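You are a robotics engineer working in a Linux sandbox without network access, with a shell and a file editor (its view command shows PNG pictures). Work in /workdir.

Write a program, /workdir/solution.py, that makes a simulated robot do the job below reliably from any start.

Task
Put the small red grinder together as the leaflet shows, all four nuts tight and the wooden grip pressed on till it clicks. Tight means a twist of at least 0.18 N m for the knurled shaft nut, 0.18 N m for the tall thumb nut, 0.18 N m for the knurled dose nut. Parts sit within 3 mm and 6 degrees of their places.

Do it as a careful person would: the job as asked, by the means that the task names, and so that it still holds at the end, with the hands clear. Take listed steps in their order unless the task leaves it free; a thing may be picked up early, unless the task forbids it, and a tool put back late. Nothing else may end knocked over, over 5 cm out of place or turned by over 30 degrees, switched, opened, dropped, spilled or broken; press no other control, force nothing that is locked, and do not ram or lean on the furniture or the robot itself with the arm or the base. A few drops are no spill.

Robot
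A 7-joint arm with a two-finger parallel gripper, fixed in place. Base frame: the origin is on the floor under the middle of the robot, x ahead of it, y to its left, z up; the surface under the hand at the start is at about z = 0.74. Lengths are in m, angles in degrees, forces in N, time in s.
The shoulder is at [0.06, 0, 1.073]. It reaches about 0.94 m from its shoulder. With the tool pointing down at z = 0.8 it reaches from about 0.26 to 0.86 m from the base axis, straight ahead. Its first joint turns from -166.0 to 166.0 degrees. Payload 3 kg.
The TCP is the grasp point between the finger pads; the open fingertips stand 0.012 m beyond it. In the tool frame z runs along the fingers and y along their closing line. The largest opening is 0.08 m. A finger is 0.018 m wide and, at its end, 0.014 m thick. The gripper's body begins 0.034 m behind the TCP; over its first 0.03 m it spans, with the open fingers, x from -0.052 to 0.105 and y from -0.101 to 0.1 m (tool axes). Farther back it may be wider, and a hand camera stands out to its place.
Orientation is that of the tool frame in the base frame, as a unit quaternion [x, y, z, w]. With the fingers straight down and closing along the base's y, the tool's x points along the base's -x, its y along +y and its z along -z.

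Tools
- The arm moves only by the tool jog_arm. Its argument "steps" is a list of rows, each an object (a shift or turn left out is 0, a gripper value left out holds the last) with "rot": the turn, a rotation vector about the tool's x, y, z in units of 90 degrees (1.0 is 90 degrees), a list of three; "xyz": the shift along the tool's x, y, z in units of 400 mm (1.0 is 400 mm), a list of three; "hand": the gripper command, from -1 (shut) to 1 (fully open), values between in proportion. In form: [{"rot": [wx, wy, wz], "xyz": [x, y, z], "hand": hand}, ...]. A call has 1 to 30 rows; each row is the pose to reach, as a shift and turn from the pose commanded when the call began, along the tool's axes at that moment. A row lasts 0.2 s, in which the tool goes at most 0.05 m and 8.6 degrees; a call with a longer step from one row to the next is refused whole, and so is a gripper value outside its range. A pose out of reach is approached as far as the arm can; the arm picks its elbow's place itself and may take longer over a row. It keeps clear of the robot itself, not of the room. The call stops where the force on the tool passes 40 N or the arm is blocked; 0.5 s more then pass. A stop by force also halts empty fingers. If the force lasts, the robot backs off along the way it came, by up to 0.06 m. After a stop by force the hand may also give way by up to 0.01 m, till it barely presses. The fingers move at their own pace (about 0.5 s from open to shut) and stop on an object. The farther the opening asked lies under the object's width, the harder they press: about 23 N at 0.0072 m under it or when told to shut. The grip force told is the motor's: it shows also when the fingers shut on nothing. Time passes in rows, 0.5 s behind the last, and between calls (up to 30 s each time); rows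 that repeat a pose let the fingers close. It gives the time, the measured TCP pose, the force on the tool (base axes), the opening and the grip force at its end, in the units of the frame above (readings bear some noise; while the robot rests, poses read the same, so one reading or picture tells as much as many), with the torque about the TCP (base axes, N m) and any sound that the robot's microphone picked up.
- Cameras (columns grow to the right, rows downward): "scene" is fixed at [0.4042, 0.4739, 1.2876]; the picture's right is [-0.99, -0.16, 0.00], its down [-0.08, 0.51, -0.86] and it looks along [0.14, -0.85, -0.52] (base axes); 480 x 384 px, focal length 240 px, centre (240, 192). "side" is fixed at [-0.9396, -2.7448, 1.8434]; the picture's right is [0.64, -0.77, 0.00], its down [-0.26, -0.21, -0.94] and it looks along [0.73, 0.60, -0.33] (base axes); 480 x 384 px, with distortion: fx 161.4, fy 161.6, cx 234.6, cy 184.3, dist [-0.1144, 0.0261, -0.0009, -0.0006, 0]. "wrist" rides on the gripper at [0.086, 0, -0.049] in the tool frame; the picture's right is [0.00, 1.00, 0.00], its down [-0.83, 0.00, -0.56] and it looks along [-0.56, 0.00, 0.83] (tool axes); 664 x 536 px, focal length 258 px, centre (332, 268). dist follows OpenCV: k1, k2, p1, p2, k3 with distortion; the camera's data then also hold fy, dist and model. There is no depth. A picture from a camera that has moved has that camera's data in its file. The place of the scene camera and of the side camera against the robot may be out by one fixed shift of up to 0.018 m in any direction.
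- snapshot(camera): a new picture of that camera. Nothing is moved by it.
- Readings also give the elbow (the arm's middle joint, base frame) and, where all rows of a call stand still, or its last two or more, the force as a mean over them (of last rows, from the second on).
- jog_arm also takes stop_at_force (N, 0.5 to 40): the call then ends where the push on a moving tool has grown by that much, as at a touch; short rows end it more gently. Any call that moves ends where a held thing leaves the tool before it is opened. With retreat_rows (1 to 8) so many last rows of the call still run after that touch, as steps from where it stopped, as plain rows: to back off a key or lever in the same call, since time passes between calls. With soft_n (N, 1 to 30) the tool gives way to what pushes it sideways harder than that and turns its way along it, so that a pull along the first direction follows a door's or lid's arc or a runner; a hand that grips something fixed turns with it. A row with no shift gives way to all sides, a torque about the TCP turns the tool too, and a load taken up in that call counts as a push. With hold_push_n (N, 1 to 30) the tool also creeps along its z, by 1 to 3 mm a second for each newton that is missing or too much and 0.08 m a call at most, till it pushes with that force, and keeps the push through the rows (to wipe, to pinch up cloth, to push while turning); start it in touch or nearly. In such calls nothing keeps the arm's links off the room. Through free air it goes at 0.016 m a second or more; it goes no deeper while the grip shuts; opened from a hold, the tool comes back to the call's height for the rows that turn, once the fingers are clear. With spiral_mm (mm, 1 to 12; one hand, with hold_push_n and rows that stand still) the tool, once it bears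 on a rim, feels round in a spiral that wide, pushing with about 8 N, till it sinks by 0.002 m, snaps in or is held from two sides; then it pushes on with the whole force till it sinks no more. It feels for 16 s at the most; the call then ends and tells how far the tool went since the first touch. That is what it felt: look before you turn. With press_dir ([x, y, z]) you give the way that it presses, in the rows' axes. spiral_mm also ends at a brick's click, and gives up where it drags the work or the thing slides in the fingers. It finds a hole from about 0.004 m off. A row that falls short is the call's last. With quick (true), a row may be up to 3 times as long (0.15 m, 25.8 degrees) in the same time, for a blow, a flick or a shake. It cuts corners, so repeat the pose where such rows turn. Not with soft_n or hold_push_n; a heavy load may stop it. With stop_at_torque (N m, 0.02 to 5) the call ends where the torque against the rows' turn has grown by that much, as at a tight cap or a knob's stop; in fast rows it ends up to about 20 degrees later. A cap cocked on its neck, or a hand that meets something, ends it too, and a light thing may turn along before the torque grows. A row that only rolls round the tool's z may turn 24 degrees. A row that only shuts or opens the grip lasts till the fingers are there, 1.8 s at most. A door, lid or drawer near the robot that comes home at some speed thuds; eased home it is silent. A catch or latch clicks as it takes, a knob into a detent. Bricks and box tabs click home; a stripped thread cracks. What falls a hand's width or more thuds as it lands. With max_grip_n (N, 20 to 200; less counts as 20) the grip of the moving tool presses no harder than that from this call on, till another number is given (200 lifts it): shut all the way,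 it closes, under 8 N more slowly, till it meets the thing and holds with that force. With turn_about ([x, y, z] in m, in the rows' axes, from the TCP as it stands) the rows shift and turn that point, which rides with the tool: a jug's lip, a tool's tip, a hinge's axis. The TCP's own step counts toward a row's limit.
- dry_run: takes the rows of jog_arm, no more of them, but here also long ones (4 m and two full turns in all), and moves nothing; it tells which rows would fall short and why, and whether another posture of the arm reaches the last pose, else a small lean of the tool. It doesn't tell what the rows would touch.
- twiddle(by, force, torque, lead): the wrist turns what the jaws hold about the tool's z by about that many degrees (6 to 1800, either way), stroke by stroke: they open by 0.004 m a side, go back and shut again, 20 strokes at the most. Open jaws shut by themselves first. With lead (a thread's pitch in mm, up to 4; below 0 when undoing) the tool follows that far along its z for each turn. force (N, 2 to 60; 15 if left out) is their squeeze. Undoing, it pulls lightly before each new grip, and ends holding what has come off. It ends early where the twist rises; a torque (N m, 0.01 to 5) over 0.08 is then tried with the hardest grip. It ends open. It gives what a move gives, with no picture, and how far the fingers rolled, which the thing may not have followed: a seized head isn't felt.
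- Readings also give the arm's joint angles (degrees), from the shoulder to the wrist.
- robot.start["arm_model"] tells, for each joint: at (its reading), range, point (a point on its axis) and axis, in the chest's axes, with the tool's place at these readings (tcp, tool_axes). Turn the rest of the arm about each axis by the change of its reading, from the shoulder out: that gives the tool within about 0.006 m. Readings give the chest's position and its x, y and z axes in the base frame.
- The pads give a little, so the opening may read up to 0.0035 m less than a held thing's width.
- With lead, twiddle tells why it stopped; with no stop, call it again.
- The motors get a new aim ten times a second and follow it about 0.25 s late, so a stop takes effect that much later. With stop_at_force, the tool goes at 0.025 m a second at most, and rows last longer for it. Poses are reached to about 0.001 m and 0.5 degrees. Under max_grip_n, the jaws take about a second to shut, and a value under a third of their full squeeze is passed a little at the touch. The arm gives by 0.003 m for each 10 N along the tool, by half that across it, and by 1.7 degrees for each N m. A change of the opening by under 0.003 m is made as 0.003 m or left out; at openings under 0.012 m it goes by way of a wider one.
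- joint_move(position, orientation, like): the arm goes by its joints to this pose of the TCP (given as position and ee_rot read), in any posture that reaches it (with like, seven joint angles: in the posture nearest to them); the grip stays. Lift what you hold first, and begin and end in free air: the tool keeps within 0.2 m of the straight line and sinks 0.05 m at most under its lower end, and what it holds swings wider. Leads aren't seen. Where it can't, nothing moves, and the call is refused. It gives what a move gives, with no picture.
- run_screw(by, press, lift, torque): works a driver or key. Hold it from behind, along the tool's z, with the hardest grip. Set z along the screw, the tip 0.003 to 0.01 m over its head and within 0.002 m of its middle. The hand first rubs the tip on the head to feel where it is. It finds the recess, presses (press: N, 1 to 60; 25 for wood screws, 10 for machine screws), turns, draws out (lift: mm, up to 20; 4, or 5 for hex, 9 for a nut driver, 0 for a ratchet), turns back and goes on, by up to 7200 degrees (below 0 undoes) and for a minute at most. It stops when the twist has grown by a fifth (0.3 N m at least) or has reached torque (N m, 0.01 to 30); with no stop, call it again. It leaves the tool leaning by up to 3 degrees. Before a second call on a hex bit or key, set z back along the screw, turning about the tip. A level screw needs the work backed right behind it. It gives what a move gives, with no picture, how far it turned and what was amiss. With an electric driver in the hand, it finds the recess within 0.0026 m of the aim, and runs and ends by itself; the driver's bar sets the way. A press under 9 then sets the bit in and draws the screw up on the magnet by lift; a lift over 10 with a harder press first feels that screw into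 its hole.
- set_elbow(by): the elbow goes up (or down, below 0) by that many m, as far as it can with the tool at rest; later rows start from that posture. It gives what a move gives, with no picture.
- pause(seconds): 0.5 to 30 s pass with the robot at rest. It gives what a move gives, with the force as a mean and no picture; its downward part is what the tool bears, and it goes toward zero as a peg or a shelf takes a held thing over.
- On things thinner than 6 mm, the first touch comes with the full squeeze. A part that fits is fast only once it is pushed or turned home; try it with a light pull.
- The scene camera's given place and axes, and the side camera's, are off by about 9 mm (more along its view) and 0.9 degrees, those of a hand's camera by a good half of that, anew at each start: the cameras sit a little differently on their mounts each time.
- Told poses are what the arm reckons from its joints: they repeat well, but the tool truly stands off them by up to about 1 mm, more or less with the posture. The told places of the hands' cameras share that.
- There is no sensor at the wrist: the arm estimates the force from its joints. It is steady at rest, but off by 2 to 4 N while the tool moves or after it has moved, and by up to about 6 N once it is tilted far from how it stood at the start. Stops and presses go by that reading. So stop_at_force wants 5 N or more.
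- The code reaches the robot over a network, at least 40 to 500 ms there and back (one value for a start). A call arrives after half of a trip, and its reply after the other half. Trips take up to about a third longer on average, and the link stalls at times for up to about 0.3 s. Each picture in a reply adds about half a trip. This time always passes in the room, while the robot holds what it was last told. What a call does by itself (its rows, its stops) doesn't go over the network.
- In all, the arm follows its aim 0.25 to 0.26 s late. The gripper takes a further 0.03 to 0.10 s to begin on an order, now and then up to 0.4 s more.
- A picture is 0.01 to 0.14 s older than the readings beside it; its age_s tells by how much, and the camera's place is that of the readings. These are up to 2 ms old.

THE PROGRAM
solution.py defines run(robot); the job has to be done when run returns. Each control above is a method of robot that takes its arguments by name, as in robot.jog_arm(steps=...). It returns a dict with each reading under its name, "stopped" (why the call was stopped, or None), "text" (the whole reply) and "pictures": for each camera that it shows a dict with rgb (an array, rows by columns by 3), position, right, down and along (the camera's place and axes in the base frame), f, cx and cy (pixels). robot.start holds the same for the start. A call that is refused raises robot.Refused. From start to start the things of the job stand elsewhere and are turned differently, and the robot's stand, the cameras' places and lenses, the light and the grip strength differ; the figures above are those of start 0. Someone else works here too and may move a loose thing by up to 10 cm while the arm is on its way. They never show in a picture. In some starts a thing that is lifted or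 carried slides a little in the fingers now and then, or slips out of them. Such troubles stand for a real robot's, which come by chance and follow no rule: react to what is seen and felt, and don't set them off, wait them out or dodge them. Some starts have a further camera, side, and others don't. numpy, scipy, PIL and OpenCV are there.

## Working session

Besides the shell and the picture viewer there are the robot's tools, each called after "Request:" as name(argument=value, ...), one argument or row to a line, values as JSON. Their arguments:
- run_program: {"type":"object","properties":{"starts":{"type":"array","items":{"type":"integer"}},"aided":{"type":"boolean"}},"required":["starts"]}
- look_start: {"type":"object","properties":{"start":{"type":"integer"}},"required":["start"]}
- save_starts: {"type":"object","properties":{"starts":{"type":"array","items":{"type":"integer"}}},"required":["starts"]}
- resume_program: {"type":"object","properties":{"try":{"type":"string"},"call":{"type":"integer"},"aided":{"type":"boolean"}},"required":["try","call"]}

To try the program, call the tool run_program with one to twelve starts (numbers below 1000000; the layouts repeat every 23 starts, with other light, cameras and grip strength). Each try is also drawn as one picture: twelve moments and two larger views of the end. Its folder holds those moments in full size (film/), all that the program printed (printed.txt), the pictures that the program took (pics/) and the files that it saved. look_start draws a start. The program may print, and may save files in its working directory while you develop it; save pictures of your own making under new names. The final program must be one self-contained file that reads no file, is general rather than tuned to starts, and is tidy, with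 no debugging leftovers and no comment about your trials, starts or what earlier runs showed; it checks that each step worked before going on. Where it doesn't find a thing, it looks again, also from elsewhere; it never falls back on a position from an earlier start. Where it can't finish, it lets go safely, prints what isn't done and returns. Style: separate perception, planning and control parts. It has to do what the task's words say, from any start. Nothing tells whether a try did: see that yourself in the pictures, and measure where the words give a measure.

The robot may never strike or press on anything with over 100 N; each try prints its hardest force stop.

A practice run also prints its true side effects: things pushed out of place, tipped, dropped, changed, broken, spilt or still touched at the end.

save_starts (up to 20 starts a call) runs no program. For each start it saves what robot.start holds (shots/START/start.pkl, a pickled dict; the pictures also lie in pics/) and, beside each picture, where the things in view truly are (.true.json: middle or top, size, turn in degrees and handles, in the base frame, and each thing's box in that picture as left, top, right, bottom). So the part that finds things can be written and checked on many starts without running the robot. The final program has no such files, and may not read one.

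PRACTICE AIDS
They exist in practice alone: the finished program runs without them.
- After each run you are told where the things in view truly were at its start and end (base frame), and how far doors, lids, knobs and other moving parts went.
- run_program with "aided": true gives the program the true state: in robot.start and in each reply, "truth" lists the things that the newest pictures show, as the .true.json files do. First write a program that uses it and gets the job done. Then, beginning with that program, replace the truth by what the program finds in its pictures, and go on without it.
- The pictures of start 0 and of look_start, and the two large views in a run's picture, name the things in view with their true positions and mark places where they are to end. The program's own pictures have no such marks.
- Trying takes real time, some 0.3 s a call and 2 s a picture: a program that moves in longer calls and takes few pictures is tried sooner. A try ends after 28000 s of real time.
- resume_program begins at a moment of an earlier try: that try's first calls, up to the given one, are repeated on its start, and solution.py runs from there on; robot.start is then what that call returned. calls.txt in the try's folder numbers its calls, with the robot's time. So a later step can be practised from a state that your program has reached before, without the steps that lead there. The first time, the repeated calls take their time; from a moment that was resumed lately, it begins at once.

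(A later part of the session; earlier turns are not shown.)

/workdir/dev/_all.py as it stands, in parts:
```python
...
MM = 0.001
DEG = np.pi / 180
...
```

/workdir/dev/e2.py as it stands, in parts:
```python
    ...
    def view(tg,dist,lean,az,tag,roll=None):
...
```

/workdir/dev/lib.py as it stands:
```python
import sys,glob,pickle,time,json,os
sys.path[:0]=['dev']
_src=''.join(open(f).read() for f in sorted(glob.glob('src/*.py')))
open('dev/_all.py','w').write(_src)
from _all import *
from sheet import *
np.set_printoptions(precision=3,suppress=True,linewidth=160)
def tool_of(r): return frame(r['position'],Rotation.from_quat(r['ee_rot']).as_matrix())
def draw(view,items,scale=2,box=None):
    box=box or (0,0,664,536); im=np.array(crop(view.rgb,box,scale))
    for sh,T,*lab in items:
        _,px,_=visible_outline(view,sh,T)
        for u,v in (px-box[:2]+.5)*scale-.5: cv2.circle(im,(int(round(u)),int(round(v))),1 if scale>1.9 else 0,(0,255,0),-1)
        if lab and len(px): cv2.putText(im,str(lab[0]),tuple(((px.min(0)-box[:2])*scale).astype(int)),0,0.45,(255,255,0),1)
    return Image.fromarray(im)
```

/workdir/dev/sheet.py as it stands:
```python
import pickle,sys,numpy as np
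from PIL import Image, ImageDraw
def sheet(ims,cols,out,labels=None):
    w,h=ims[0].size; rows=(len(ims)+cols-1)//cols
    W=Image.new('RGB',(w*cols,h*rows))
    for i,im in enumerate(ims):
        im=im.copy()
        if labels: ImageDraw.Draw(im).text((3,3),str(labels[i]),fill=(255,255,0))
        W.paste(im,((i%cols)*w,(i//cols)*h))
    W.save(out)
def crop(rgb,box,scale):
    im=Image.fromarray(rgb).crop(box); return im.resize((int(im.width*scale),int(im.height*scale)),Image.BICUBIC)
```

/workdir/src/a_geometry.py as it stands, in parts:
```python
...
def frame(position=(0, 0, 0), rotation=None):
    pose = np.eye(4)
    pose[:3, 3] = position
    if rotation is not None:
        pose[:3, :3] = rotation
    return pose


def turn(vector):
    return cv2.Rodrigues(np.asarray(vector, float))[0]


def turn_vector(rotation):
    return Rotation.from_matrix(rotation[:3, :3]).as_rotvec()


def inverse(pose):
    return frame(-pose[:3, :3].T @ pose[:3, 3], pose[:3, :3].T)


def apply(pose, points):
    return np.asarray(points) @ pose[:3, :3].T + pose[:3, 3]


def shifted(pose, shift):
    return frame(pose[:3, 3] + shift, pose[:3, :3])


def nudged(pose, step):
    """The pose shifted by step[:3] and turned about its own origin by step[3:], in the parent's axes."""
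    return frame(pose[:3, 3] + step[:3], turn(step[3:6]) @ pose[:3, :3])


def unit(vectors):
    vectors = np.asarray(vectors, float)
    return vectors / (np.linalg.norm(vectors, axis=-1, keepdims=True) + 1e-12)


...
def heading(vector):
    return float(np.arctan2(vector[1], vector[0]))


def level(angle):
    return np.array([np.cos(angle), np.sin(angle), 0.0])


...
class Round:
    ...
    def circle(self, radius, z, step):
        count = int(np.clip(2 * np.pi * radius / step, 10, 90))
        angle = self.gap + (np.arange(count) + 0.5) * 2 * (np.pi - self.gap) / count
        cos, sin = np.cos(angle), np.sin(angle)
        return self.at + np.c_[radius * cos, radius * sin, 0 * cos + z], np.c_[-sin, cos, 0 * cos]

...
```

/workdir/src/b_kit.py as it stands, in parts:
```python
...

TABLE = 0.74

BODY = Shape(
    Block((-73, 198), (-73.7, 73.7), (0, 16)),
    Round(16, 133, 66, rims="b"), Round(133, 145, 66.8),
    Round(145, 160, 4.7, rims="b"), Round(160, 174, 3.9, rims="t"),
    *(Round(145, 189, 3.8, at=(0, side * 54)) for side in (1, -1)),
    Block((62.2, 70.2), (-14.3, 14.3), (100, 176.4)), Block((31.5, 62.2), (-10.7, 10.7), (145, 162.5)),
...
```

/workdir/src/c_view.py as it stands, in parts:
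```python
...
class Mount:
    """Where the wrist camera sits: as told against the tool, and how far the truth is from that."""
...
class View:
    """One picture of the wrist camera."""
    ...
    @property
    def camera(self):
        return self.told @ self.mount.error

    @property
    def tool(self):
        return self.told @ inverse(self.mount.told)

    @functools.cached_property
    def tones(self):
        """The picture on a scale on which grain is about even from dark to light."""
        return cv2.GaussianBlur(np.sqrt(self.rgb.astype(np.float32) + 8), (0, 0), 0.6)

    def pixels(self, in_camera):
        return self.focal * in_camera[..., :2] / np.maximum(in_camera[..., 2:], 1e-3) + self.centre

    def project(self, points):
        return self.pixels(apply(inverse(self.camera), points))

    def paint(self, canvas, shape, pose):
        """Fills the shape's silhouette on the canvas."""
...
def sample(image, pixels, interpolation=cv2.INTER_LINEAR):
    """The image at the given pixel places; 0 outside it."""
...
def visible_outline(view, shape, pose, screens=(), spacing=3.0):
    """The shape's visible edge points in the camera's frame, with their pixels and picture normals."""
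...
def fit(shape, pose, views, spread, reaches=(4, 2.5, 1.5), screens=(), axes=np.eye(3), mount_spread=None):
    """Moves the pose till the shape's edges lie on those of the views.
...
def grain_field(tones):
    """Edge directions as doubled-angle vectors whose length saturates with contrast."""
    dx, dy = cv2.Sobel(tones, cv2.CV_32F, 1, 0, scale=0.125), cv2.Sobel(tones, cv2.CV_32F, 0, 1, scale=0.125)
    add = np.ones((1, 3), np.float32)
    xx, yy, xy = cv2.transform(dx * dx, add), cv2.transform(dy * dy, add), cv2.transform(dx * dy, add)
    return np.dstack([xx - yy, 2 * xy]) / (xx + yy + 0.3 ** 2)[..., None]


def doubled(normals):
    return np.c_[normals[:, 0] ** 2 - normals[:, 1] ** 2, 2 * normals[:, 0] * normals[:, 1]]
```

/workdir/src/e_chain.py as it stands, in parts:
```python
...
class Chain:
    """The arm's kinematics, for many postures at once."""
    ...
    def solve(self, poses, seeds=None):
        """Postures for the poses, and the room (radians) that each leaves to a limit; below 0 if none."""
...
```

View /workdir/start0/pics/000_wrist.png

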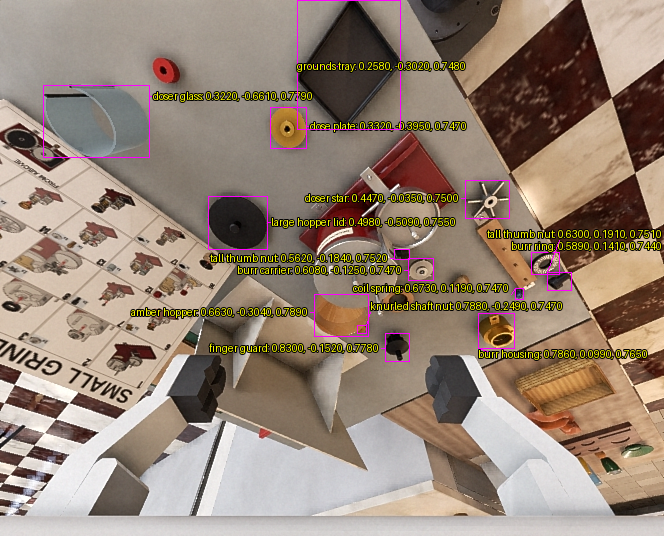

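View /workdir/start0/pics/000_scene.png

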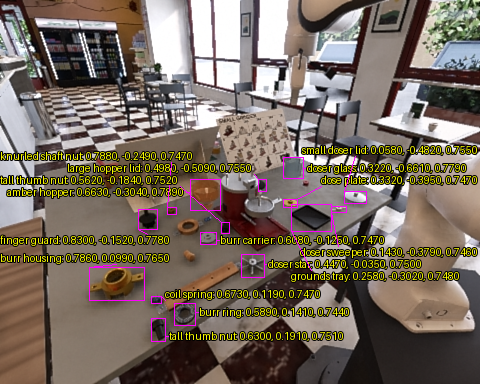

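```bash
cd /workdir && cat > dev/t_sheet.py <<'EOF'
from lib import *
ims=[]
for k in range(12):
    s=pickle.load(open(f'shots/{k}/start.pkl','rb'))
    ims.append(Image.fromarray(s['pictures']['wrist']['rgb']).resize((498,402)))
    print(k,s['position'],s['ee_rot'],s['joint angles'],s['chest position'])
sheet(ims,4,'v/a.png',range(12))
print(s.keys()); print(s['text'])
EOF
python3 dev/t_sheet.py; cat shots/3/pics/000_wrist.true.json | head -60
```

```text
0 [0.3709, -0.3277, 1.1646] [0.0, 1.0, 0.001, 0.0] [1.1, -26.7, -40.1, 125.0, -17.2, 76.7, -31.7] [0.0001, 0.0001, 1.073]
1 [0.1502, 0.4338, 1.1712] [0.0, 1.0, 0.001, 0.0] [76.1, -21.3, 1.9, 126.3, 0.7, 74.9, 77.6] [-0.0001, -0.0001, 1.073]
2 [0.1071, 0.4316, 1.1679] [0.0, 1.0, 0.001, 0.0] [73.7, -23.1, 8.6, 128.0, 3.5, 74.8, 80.7] [0.0001, 0.0001, 1.0729]
3 [0.5485, -0.0195, 1.1878] [0.0, 1.0, -0.001, -0.001] [-1.2, -13.2, -0.9, 116.0, -0.3, 77.3, -2.0] [0.0001, 0.0001, 1.0731]
4 [0.4024, 0.0814, 1.1005] [0.0, 1.0, 0.0, 0.0] [12.4, -36.8, 0.9, 148.9, 0.5, 67.8, 13.0] [0.0002, -0.0001, 1.073]
5 [0.5101, 0.0077, 1.1944] [0.0, 1.0, 0.0, 0.0] [1.0, -20.0, -0.1, 121.7, 0.0, 78.4, 1.0] [-0.0, -0.0, 1.073]
6 [0.4443, 0.2263, 1.1553] [0.0, 1.0, 0.0, 0.0] [29.3, -20.5, 1.0, 127.8, 0.4, 72.7, 30.2] [0.0001, 0.0001, 1.073]
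7 [0.2465, 0.453, 1.2005] [0.001, 1.0, 0.001, 0.0] [66.3, -13.1, 1.1, 114.0, 0.3, 79.0, 67.4] [0.0001, -0.0, 1.0729]
8 [0.1808, 0.3797, 1.1216] [0.0, 1.0, 0.0, 0.0] [71.5, -28.4, 0.7, 139.5, 0.3, 68.8, 72.0] [-0.0, 0.0001, 1.073]
9 [0.3982, 0.0996, 1.1208] [0.001, 1.0, 0.0, 0.0] [14.6, -37.2, 1.6, 146.2, 1.0, 71.1, 15.5] [-0.0, 0.0, 1.0731]
10 [0.3714, 0.0712, 1.1425] [-0.001, 1.0, 0.0, 0.0] [14.8, -44.3, -1.5, 147.4, -1.0, 76.8, 13.9] [0.0, -0.0, 1.0729]
11 [0.3897, 0.284, 1.1431] [0.0, 1.0, 0.0, 0.0] [39.7, -22.2, 0.9, 131.1, 0.3, 71.1, 40.4] [0.0, -0.0001, 1.0729]
dict_keys(['stopped', 'text', 'time', 'position', 'ee_rot', 'force', 'ft_torque', 'opening', 'grasp_force', 'joint angles', 'elbow', 'chest position', 'chest axes', 'pictures', 'arm_model'])
time: 0.0
position: [0.3897, 0.284, 1.1431]
ee_rot: [0.0, 1.0, 0.0, 0.0]
force: [0.0, 0.0, 0.0]
ft_torque: [0.0, 0.0, 0.0]
opening: 0.08
grasp_force: 0.2
joint angles: [39.7, -22.2, 0.9, 131.1, 0.3, 71.1, 40.4]
elbow: [0.026, -0.0259, 1.3971]
chest position: [0.0, -0.0001, 1.0729]
chest axes: [[1.0, 0.0, 0.0], [0.0, 1.0, 0.0], [0.0, 0.0, 1.0]]
{"time_s": 0.0, "things": [{"name": "burr carrier", "centre": [0.624, 0.549, 0.747], "size": [0.052, 0.054, 0.015], "yaw": -81.0, "tilt": 0, "foot_top_z": [0.74, 0.755], "box": [611, 178, 648, 207]}, {"name": "burr ring", "centre": [0.695, 0.317, 0.744], "size": [0.05, 0.05, 0.009], "yaw": 70.0, "tilt": 0, "foot_top_z": [0.74, 0.749]}, {"name": "coil spring", "centre": [0.707, 0.609, 0.751], "size": [0.014, 0.014, 0.022], "yaw": 88.0, "tilt": 0, "foot_top_z": [0.74, 0.762], "box": [628, 228, 645, 239]}, {"name": "burr housing", "centre": [0.555, 0.423, 0.765], "size": [0.128, 0.072, 0.05], "yaw": -178.0, "tilt": 0, "foot_top_z": [0.74, 0.79], "box": [568, 112, 627, 194]}, {"name":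 "amber hopper", "centre": [0.531, 0.312, 0.789], "size": [0.11, 0.11, 0.098], "yaw": 179.0, "tilt": 0, "foot_top_z": [0.74, 0.838], "box": [512, 102, 615, 188]}, {"name": "finger guard", "centre": [0.76, 0.477, 0.778], "size": [0.06, 0.06, 0.075], "yaw": -52.0, "tilt": 0, "foot_top_z": [0.74, 0.815], "box": [548, 246, 587, 275]}, {"name": "large hopper lid", "centre": [0.676, -0.038, 0.755], "size": [0.112, 0.112, 0.03], "yaw": -61.0, "tilt": 0, "foot_top_z": [0.74, 0.77], "box": [297, 191, 353, 244]}, {"name": "doser star", "centre": [0.772, 0.168, 0.75], "size": [0.074, 0.066, 0.02], "yaw": 106.0, "tilt": 0, "foot_top_z": [0.74, 0.76], "box": [400, 247, 431, 273]}, {"name": "dose plate", "centre": [0.528, -0.126, 0.747], "size": [0.058, 0.058, 0.014], "yaw": 129.0, "tilt": 0, "foot_top_z": [0.74, 0.754], "box": [255, 118, 289, 156]}, {"name": "doser sweeper", "centre": [0.525, -0.275, 0.746], "size": [0.068, 0.022, 0.012], "yaw": 86.0, "tilt": 0, "foot_top_z": [0.74, 0.752], "box": [163, 128, 206, 143]}, {"name": "doser glass", "centre": [0.668, -0.271, 0.779], "size": [0.086, 0.082, 0.078], "yaw": -115.0, "tilt": 0, "foot_top_z": [0.74, 0.818], "box": [167, 194, 231, 253]}, {"name": "small doser lid", "centre": [0.418, -0.292, 0.755], "size": [0.088, 0.088, 0.03], "yaw": -139.0, "tilt": 0, "foot_top_z": [0.74, 0.77], "box": [113, 12, 180, 91]}, {"name": "grounds tray", "centre": [0.475, 0.014, 0.748], "size": [0.1, 0.116, 0.016], "yaw": 115.0, "tilt": 0, "foot_top_z": [0.74, 0.756], "box": [312, 41, 396, 150]}, {"name": "knurled shaft nut", "centre": [0.45, 0.626, 0.747], "size": [0.03, 0.03, 0.014], "yaw": 10.0, "tilt": 0, "foot_top_z": [0.74, 0.754]}, {"name": "tall thumb nut", "centre": [0.44, 0.584, 0.751], "size": [0.026, 0.026, 0.038], "yaw": -81.0, "tilt": 79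, "foot_top_z": [0.731, 0.771]}, {"name": "tall thumb nut", "centre": [0.705, 0.391, 0.753], "size": [0.026, 0.026, 0.038], "yaw": 107.0, "tilt": 90, "foot_top_z": [0.74, 0.766], "box": [519, 227, 545, 241]}]}
```

View /workdir/v/a.png

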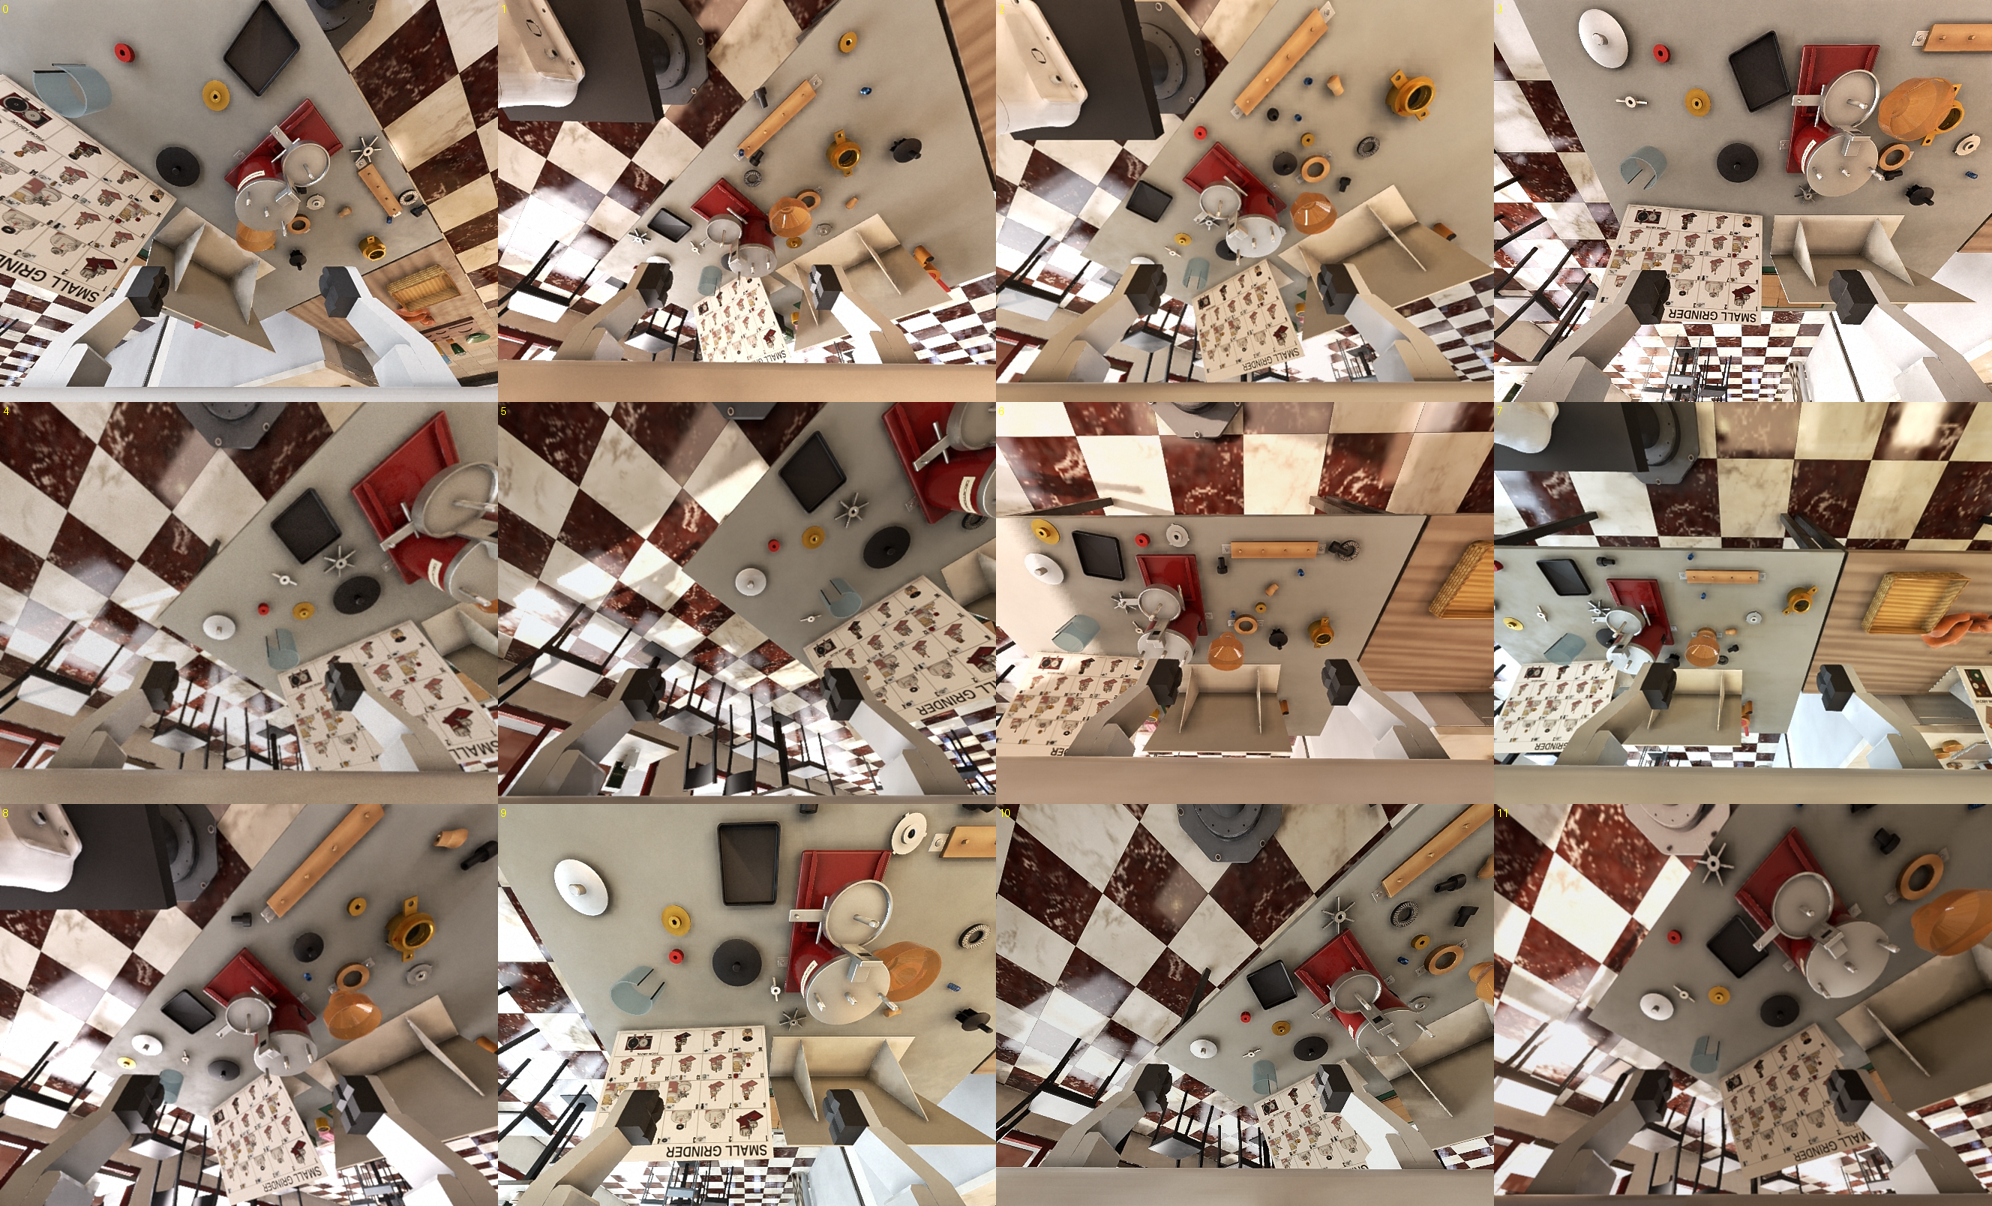

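```bash
cd /workdir && cat > src/d_find.py <<'EOF'


class Chart:
    """A level grid of cells, onto which pictures are laid flat."""

    def __init__(self, pose, low, high, cell):
        self.pose = pose @ frame((low[0], low[1], 0))
        self.cell = cell
        self.size = tuple(int((top - bottom) / cell) + 1 for bottom, top in zip(low, high))

    def place(self, column, row):
        return apply(self.pose, np.stack([column, row, 0 * row], axis=-1) * self.cell)

    def lay(self, view, image, height):
        """The image as it would lie on the plane at that height over the chart."""
        placed = inverse(view.camera) @ shifted(self.pose, height * Z)
        plane = np.c_[placed[:3, :2] * self.cell, placed[:3, 3]]
        lens = np.array([[view.focal, 0, view.centre[0]], [0, view.focal, view.centre[1]], Z])
        flat = cv2.warpPerspective(image, lens @ plane, self.size, flags=cv2.INTER_LINEAR | cv2.WARP_INVERSE_MAP)
        flat[plane[2, 0] * np.arange(self.size[0]) + plane[2, 1] * np.arange(self.size[1])[:, None] < -plane[2, 2]] = 0
        return flat

    def grain(self, view, height):
        return grain_field(self.lay(view, view.tones, height)) * self.lay(view, view.clear, height)[..., None]

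    def ring_score(self, grain, radius):
        """For each cell, how much of a circle of that radius shows around it."""
        reach = int(radius / self.cell) + 3
        rows, columns = np.mgrid[-reach:reach + 1, -reach:reach + 1]
        band = np.exp(-(np.hypot(rows, columns) - radius / self.cell) ** 2)
        kernel = band / band.sum() * np.exp(2j * np.arctan2(rows, columns))
        return (cv2.filter2D(grain[..., 0], -1, kernel.real, borderType=cv2.BORDER_CONSTANT)
                + cv2.filter2D(grain[..., 1], -1, kernel.imag, borderType=cv2.BORDER_CONSTANT))

    def peaks(self, score, count, apart):
        """The places of the best scores that lie so far apart."""
        score = score.copy()
        for _ in range(count):
            _, _, _, (column, row) = cv2.minMaxLoc(score)
            cv2.circle(score, (column, row), int(apart / self.cell), -9, -1)
            yield self.place(column, row)


def support(shape, pose, view, screens=(), spacing=3.0):
    """How well the picture bears out each visible edge point of the shape, from -1 to 1."""
    _, pixels, normals = visible_outline(view, shape, pose, screens, spacing)
    return (sample(view.grain, pixels) * doubled(normals)).sum(axis=1)


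def find_body(view):
    """The grinder's pose, if the view shows its round top and the doser beside it."""
    chart = Chart(frame(TABLE * Z), (-0.4, -0.9), (0.9, 0.9), 2 * MM)
    top = chart.ring_score(chart.grain(view, 145 * MM), 66.8 * MM)
    doser = cv2.dilate(chart.ring_score(chart.grain(view, 108 * MM), 47 * MM), np.ones((3, 3)))
    yaws = np.arange(0, 360, 2) * DEG
    best, found = 0.0, None
    for place in chart.peaks(top, 6, 20 * MM):
        around = apply(inverse(chart.pose), place + DOSER[0] * np.array([level(yaw) for yaw in yaws]))
        pose = frame(place, turn(Z * yaws[sample(doser, around[:, :2] / chart.cell).argmax()]))
        pose = fit(BODY, pose, [view], np.r_[6 * MM, 6 * MM, 5 * MM, 0, 0, 3 * DEG], (5, 4, 3, 2, 1.5))
        edges = support(BODY, pose, view)
        score = edges.sum() / (len(edges) + 60)
        if score > best:
            best, found = score, pose
    return best, found
EOF
python3 - <<'EOF'
import re
s=open('/workdir/src/c_view.py').read()
s=s.replace('''    def pixels(self, in_camera):''','''    @functools.cached_property
    def grain(self):
        return grain_field(self.tones)

    def pixels(self, in_camera):''')
open('/workdir/src/c_view.py','w').write(s)
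s=open('/workdir/src/b_kit.py').read()
s=s.replace('''TABLE = 0.74
''','''TABLE = 0.74
DOSER = np.array([112, 0, 0]) * MM
''')
open('/workdir/src/b_kit.py','w').write(s)
EOF
cat > dev/t_body.py <<'EOF'
from lib import *
ims=[]
for k in range(12):
    s=pickle.load(open(f'shots/{k}/start.pkl','rb'))
    v=View(s['pictures']['wrist'],tool_of(s),s['opening'],Mount())
    t=time.time(); sc,T=find_body(v)
    print(k,round(sc,2),T[:3,3],round(heading(T[:3,0])/DEG,1),round(time.time()-t,2))
    ims.append(draw(v,[(BODY,T)],1).resize((498,402)))
sheet(ims,4,'v/a.png',range(12))
EOF
python3 dev/t_body.py
```

```text
0 0.58 [ 0.527 -0.29   0.738] 134.5 0.48
1 0.53 [0.507 0.45  0.73 ] -136.2 0.41
2 0.58 [0.358 0.453 0.738] -135.1 0.43
3 0.63 [0.622 0.174 0.741] 179.9 0.43
4 0.1 [0.33  0.296 0.743] -70.2 0.46
5 0.13 [ 0.831 -0.45   0.735] -157.3 0.37
6 0.62 [0.729 0.028 0.727] -179.6 0.43
7 0.1 [0.32  0.108 0.743] 47.2 0.4
8 0.59 [0.419 0.459 0.746] -134.9 0.43
9 0.64 [0.479 0.268 0.745] 179.7 0.45
10 0.62 [0.575 0.386 0.736] -134.8 0.41
11 0.62 [0.428 0.459 0.74 ] -135.2 0.4
```

```bash
cd /workdir && cat > src/g_arm.py <<'EOF'


# ======================================================================================
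# Control
# ======================================================================================

class Arm:
    """The robot's controls in terms of poses."""

    def __init__(self, robot):
        self.robot = robot
        self.reading = robot.start
        self.aim = self.pose
        self.chain = Chain(robot.start)
        self.mount = Mount()

    @property
    def pose(self):
        return frame(self.reading["position"], Rotation.from_quat(self.reading["ee_rot"]).as_matrix())

    @property
    def joints(self):
        return np.radians(self.reading["joint angles"])

    @property
    def opening(self):
        return self.reading["opening"]

    @property
    def force(self):
        return np.array(self.reading.get("mean force", self.reading["force"]))

    def call(self, control, **arguments):
        self.reading = getattr(self.robot, control)(**arguments)
        return self.reading

    def glide(self, goal, step=40 * MM, hold=0, **guards):
        """Moves the tool in a straight line; tells whether nothing stopped it."""
        start = self.aim
        count = int(max(1, np.ceil(np.linalg.norm(goal[:3, 3] - start[:3, 3]) / step),
                        np.ceil(np.linalg.norm(turn_vector(inverse(start) @ goal)) / (8 * DEG))))
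        way = between(start, goal, np.minimum(np.arange(1, count + hold + 1) / count, 1))
        for first in range(0, len(way), 30):
            poses = way[first:first + 30]
            rows = [{"xyz": (move[:3, 3] / 0.4).tolist(), "rot": (turn_vector(move) / (90 * DEG)).tolist()}
                    for move in inverse(self.aim) @ poses]
            if self.call("jog_arm", steps=rows, **guards)["stopped"]:
                self.aim = self.pose
                return False
            self.aim = poses[-1]
        return True

    def swing(self, goal, joints):
        """Moves by the joints, through free air, into the given posture."""
        try:
            self.call("joint_move", position=goal[:3, 3].tolist(), like=np.degrees(joints).tolist(),
                      orientation=Rotation.from_matrix(goal[:3, :3]).as_quat().tolist())
        except self.robot.Refused:
            return False
        self.aim = self.pose if self.reading["stopped"] else goal
        return not self.reading["stopped"]

    def spread(self, opening):
        self.call("jog_arm", steps=[{"hand": float(np.clip(opening / (40 * MM) - 1, -1, 1))}])

    def look(self):
        self.call("pause", seconds=0.5)
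        return View(self.robot.snapshot(camera="wrist")["pictures"]["wrist"], self.pose, self.opening, self.mount)
EOF
python3 - <<'EOF'
s=open('/workdir/src/a_geometry.py').read()
s=s.replace('''def unit(vectors):''','''def between(start, goal, shares):
    """Poses on the straight way from start (0) to goal (1)."""
    move = np.r_[goal[:3, 3] - start[:3, 3], turn_vector(goal @ inverse(start))]
    return np.array([nudged(start, share * move) for share in shares])


def unit(vectors):''')
open('/workdir/src/a_geometry.py','w').write(s)
EOF
cat > dev/build.py <<'EOF'
import sys,glob
src=''.join(open(f).read() for f in sorted(glob.glob('src/*.py')))
for extra in sys.argv[1:]: src+='\n\n'+open(extra).read()
compile(src,'solution.py','exec')
open('solution.py','w').write(src); print(len(src.splitlines()),'lines')
EOF
cat > dev/e4.py <<'EOF'
import pickle,time
np.set_printoptions(precision=3,suppress=True,linewidth=160)
SHOTS=[]
def rec(arm,tag):
    arm.call("pause",seconds=0.5)
    r=arm.robot.snapshot(camera='wrist'); p=dict(r['pictures']['wrist']); p['tag']=tag
    p['read']={k:v for k,v in arm.reading.items() if k not in('pictures','arm_model')}; p['truth']=r.get('truth')
    SHOTS.append(p)
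    return View(p,arm.pose,arm.opening,arm.mount)
def gaze(target,distance,azimuth,lean):
    rot=turn(Z*azimuth)@turn(-Y*lean)@np.array([[0,1.,0],[1,0,0],[0,0,-1]])
    return frame(target-distance*rot[:,2],rot)
def goto(arm,cams):
    tools=np.array(cams)@inverse(arm.mount.told)
    q,room=arm.chain.solve(tools)
    for T,j,r in zip(tools,q,room):
        if r>4*DEG and T[2,3]>1.03 and arm.swing(T,j): return True
    return False
def run(robot):
    arm=Arm(robot)
    v=View(robot.start['pictures']['wrist'],arm.pose,arm.opening,arm.mount)
    sc,body=find_body(v); az0=heading(arm.pose[:3,3])
    for d in (0,45,-45,90,-90):
        if sc>0.35: break
        a=az0+d*DEG
        if goto(arm,[gaze(0.62*level(a)+0.85*Z,0.42,a,25*DEG)]):
            v=rec(arm,'search'); sc,body=find_body(v); print('search',d,sc)
    print(sc,body[:3,3],heading(body[:3,0])/DEG)
    az=heading(body[:3,3]); views=[]
    for da,lean,dist in ((-110,15,0.24),(-60,35,0.27),(0,10,0.36),(0,35,0.27),(60,15,0.24),(110,35,0.27)):
        tg=apply(body,np.array([45,0,130])*MM)
        if goto(arm,[gaze(tg,dist,az+da*k*DEG,lean*DEG) for k in (1,.8,.6)]): views.append(rec(arm,'body'))
        else: print('no',da)
    body=fit(BODY,frame(np.r_[body[:2,3],TABLE],body[:3,:3]),views,np.r_[8*MM,8*MM,0,0,0,2*DEG],(10,8,6,4,3,2,1.5,1.2),mount_spread=np.r_[[5*MM]*3,[.5*DEG]*3])
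    print('body',body[:3,3]*1000,heading(body[:3,0])/DEG,'mount',arm.mount.error[:3,3]*1000,turn_vector(arm.mount.error)/DEG)
    for row,(x,ys) in enumerate(((170,range(-480,481,240)),(-10,range(480,-481,-192)))):
        for y in ys:
            tg=apply(body,np.array([x,y,0])*MM); a=heading(tg)
            if goto(arm,[gaze(tg,0.35/np.cos(l*DEG),a+da*DEG,l*DEG) for l in (10,20,30,40) for da in (0,45,-45,90,-90,135,-135)]): rec(arm,'survey%d,%d'%(x,y))
            else: print('no',x,y)
    pickle.dump(dict(shots=SHOTS,body=body,error=arm.mount.error,start={k:v for k,v in robot.start.items() if k!='pictures'}),open('shots.pkl','wb'))
EOF
python3 dev/build.py dev/e4.py
```

```text
683 lines
```

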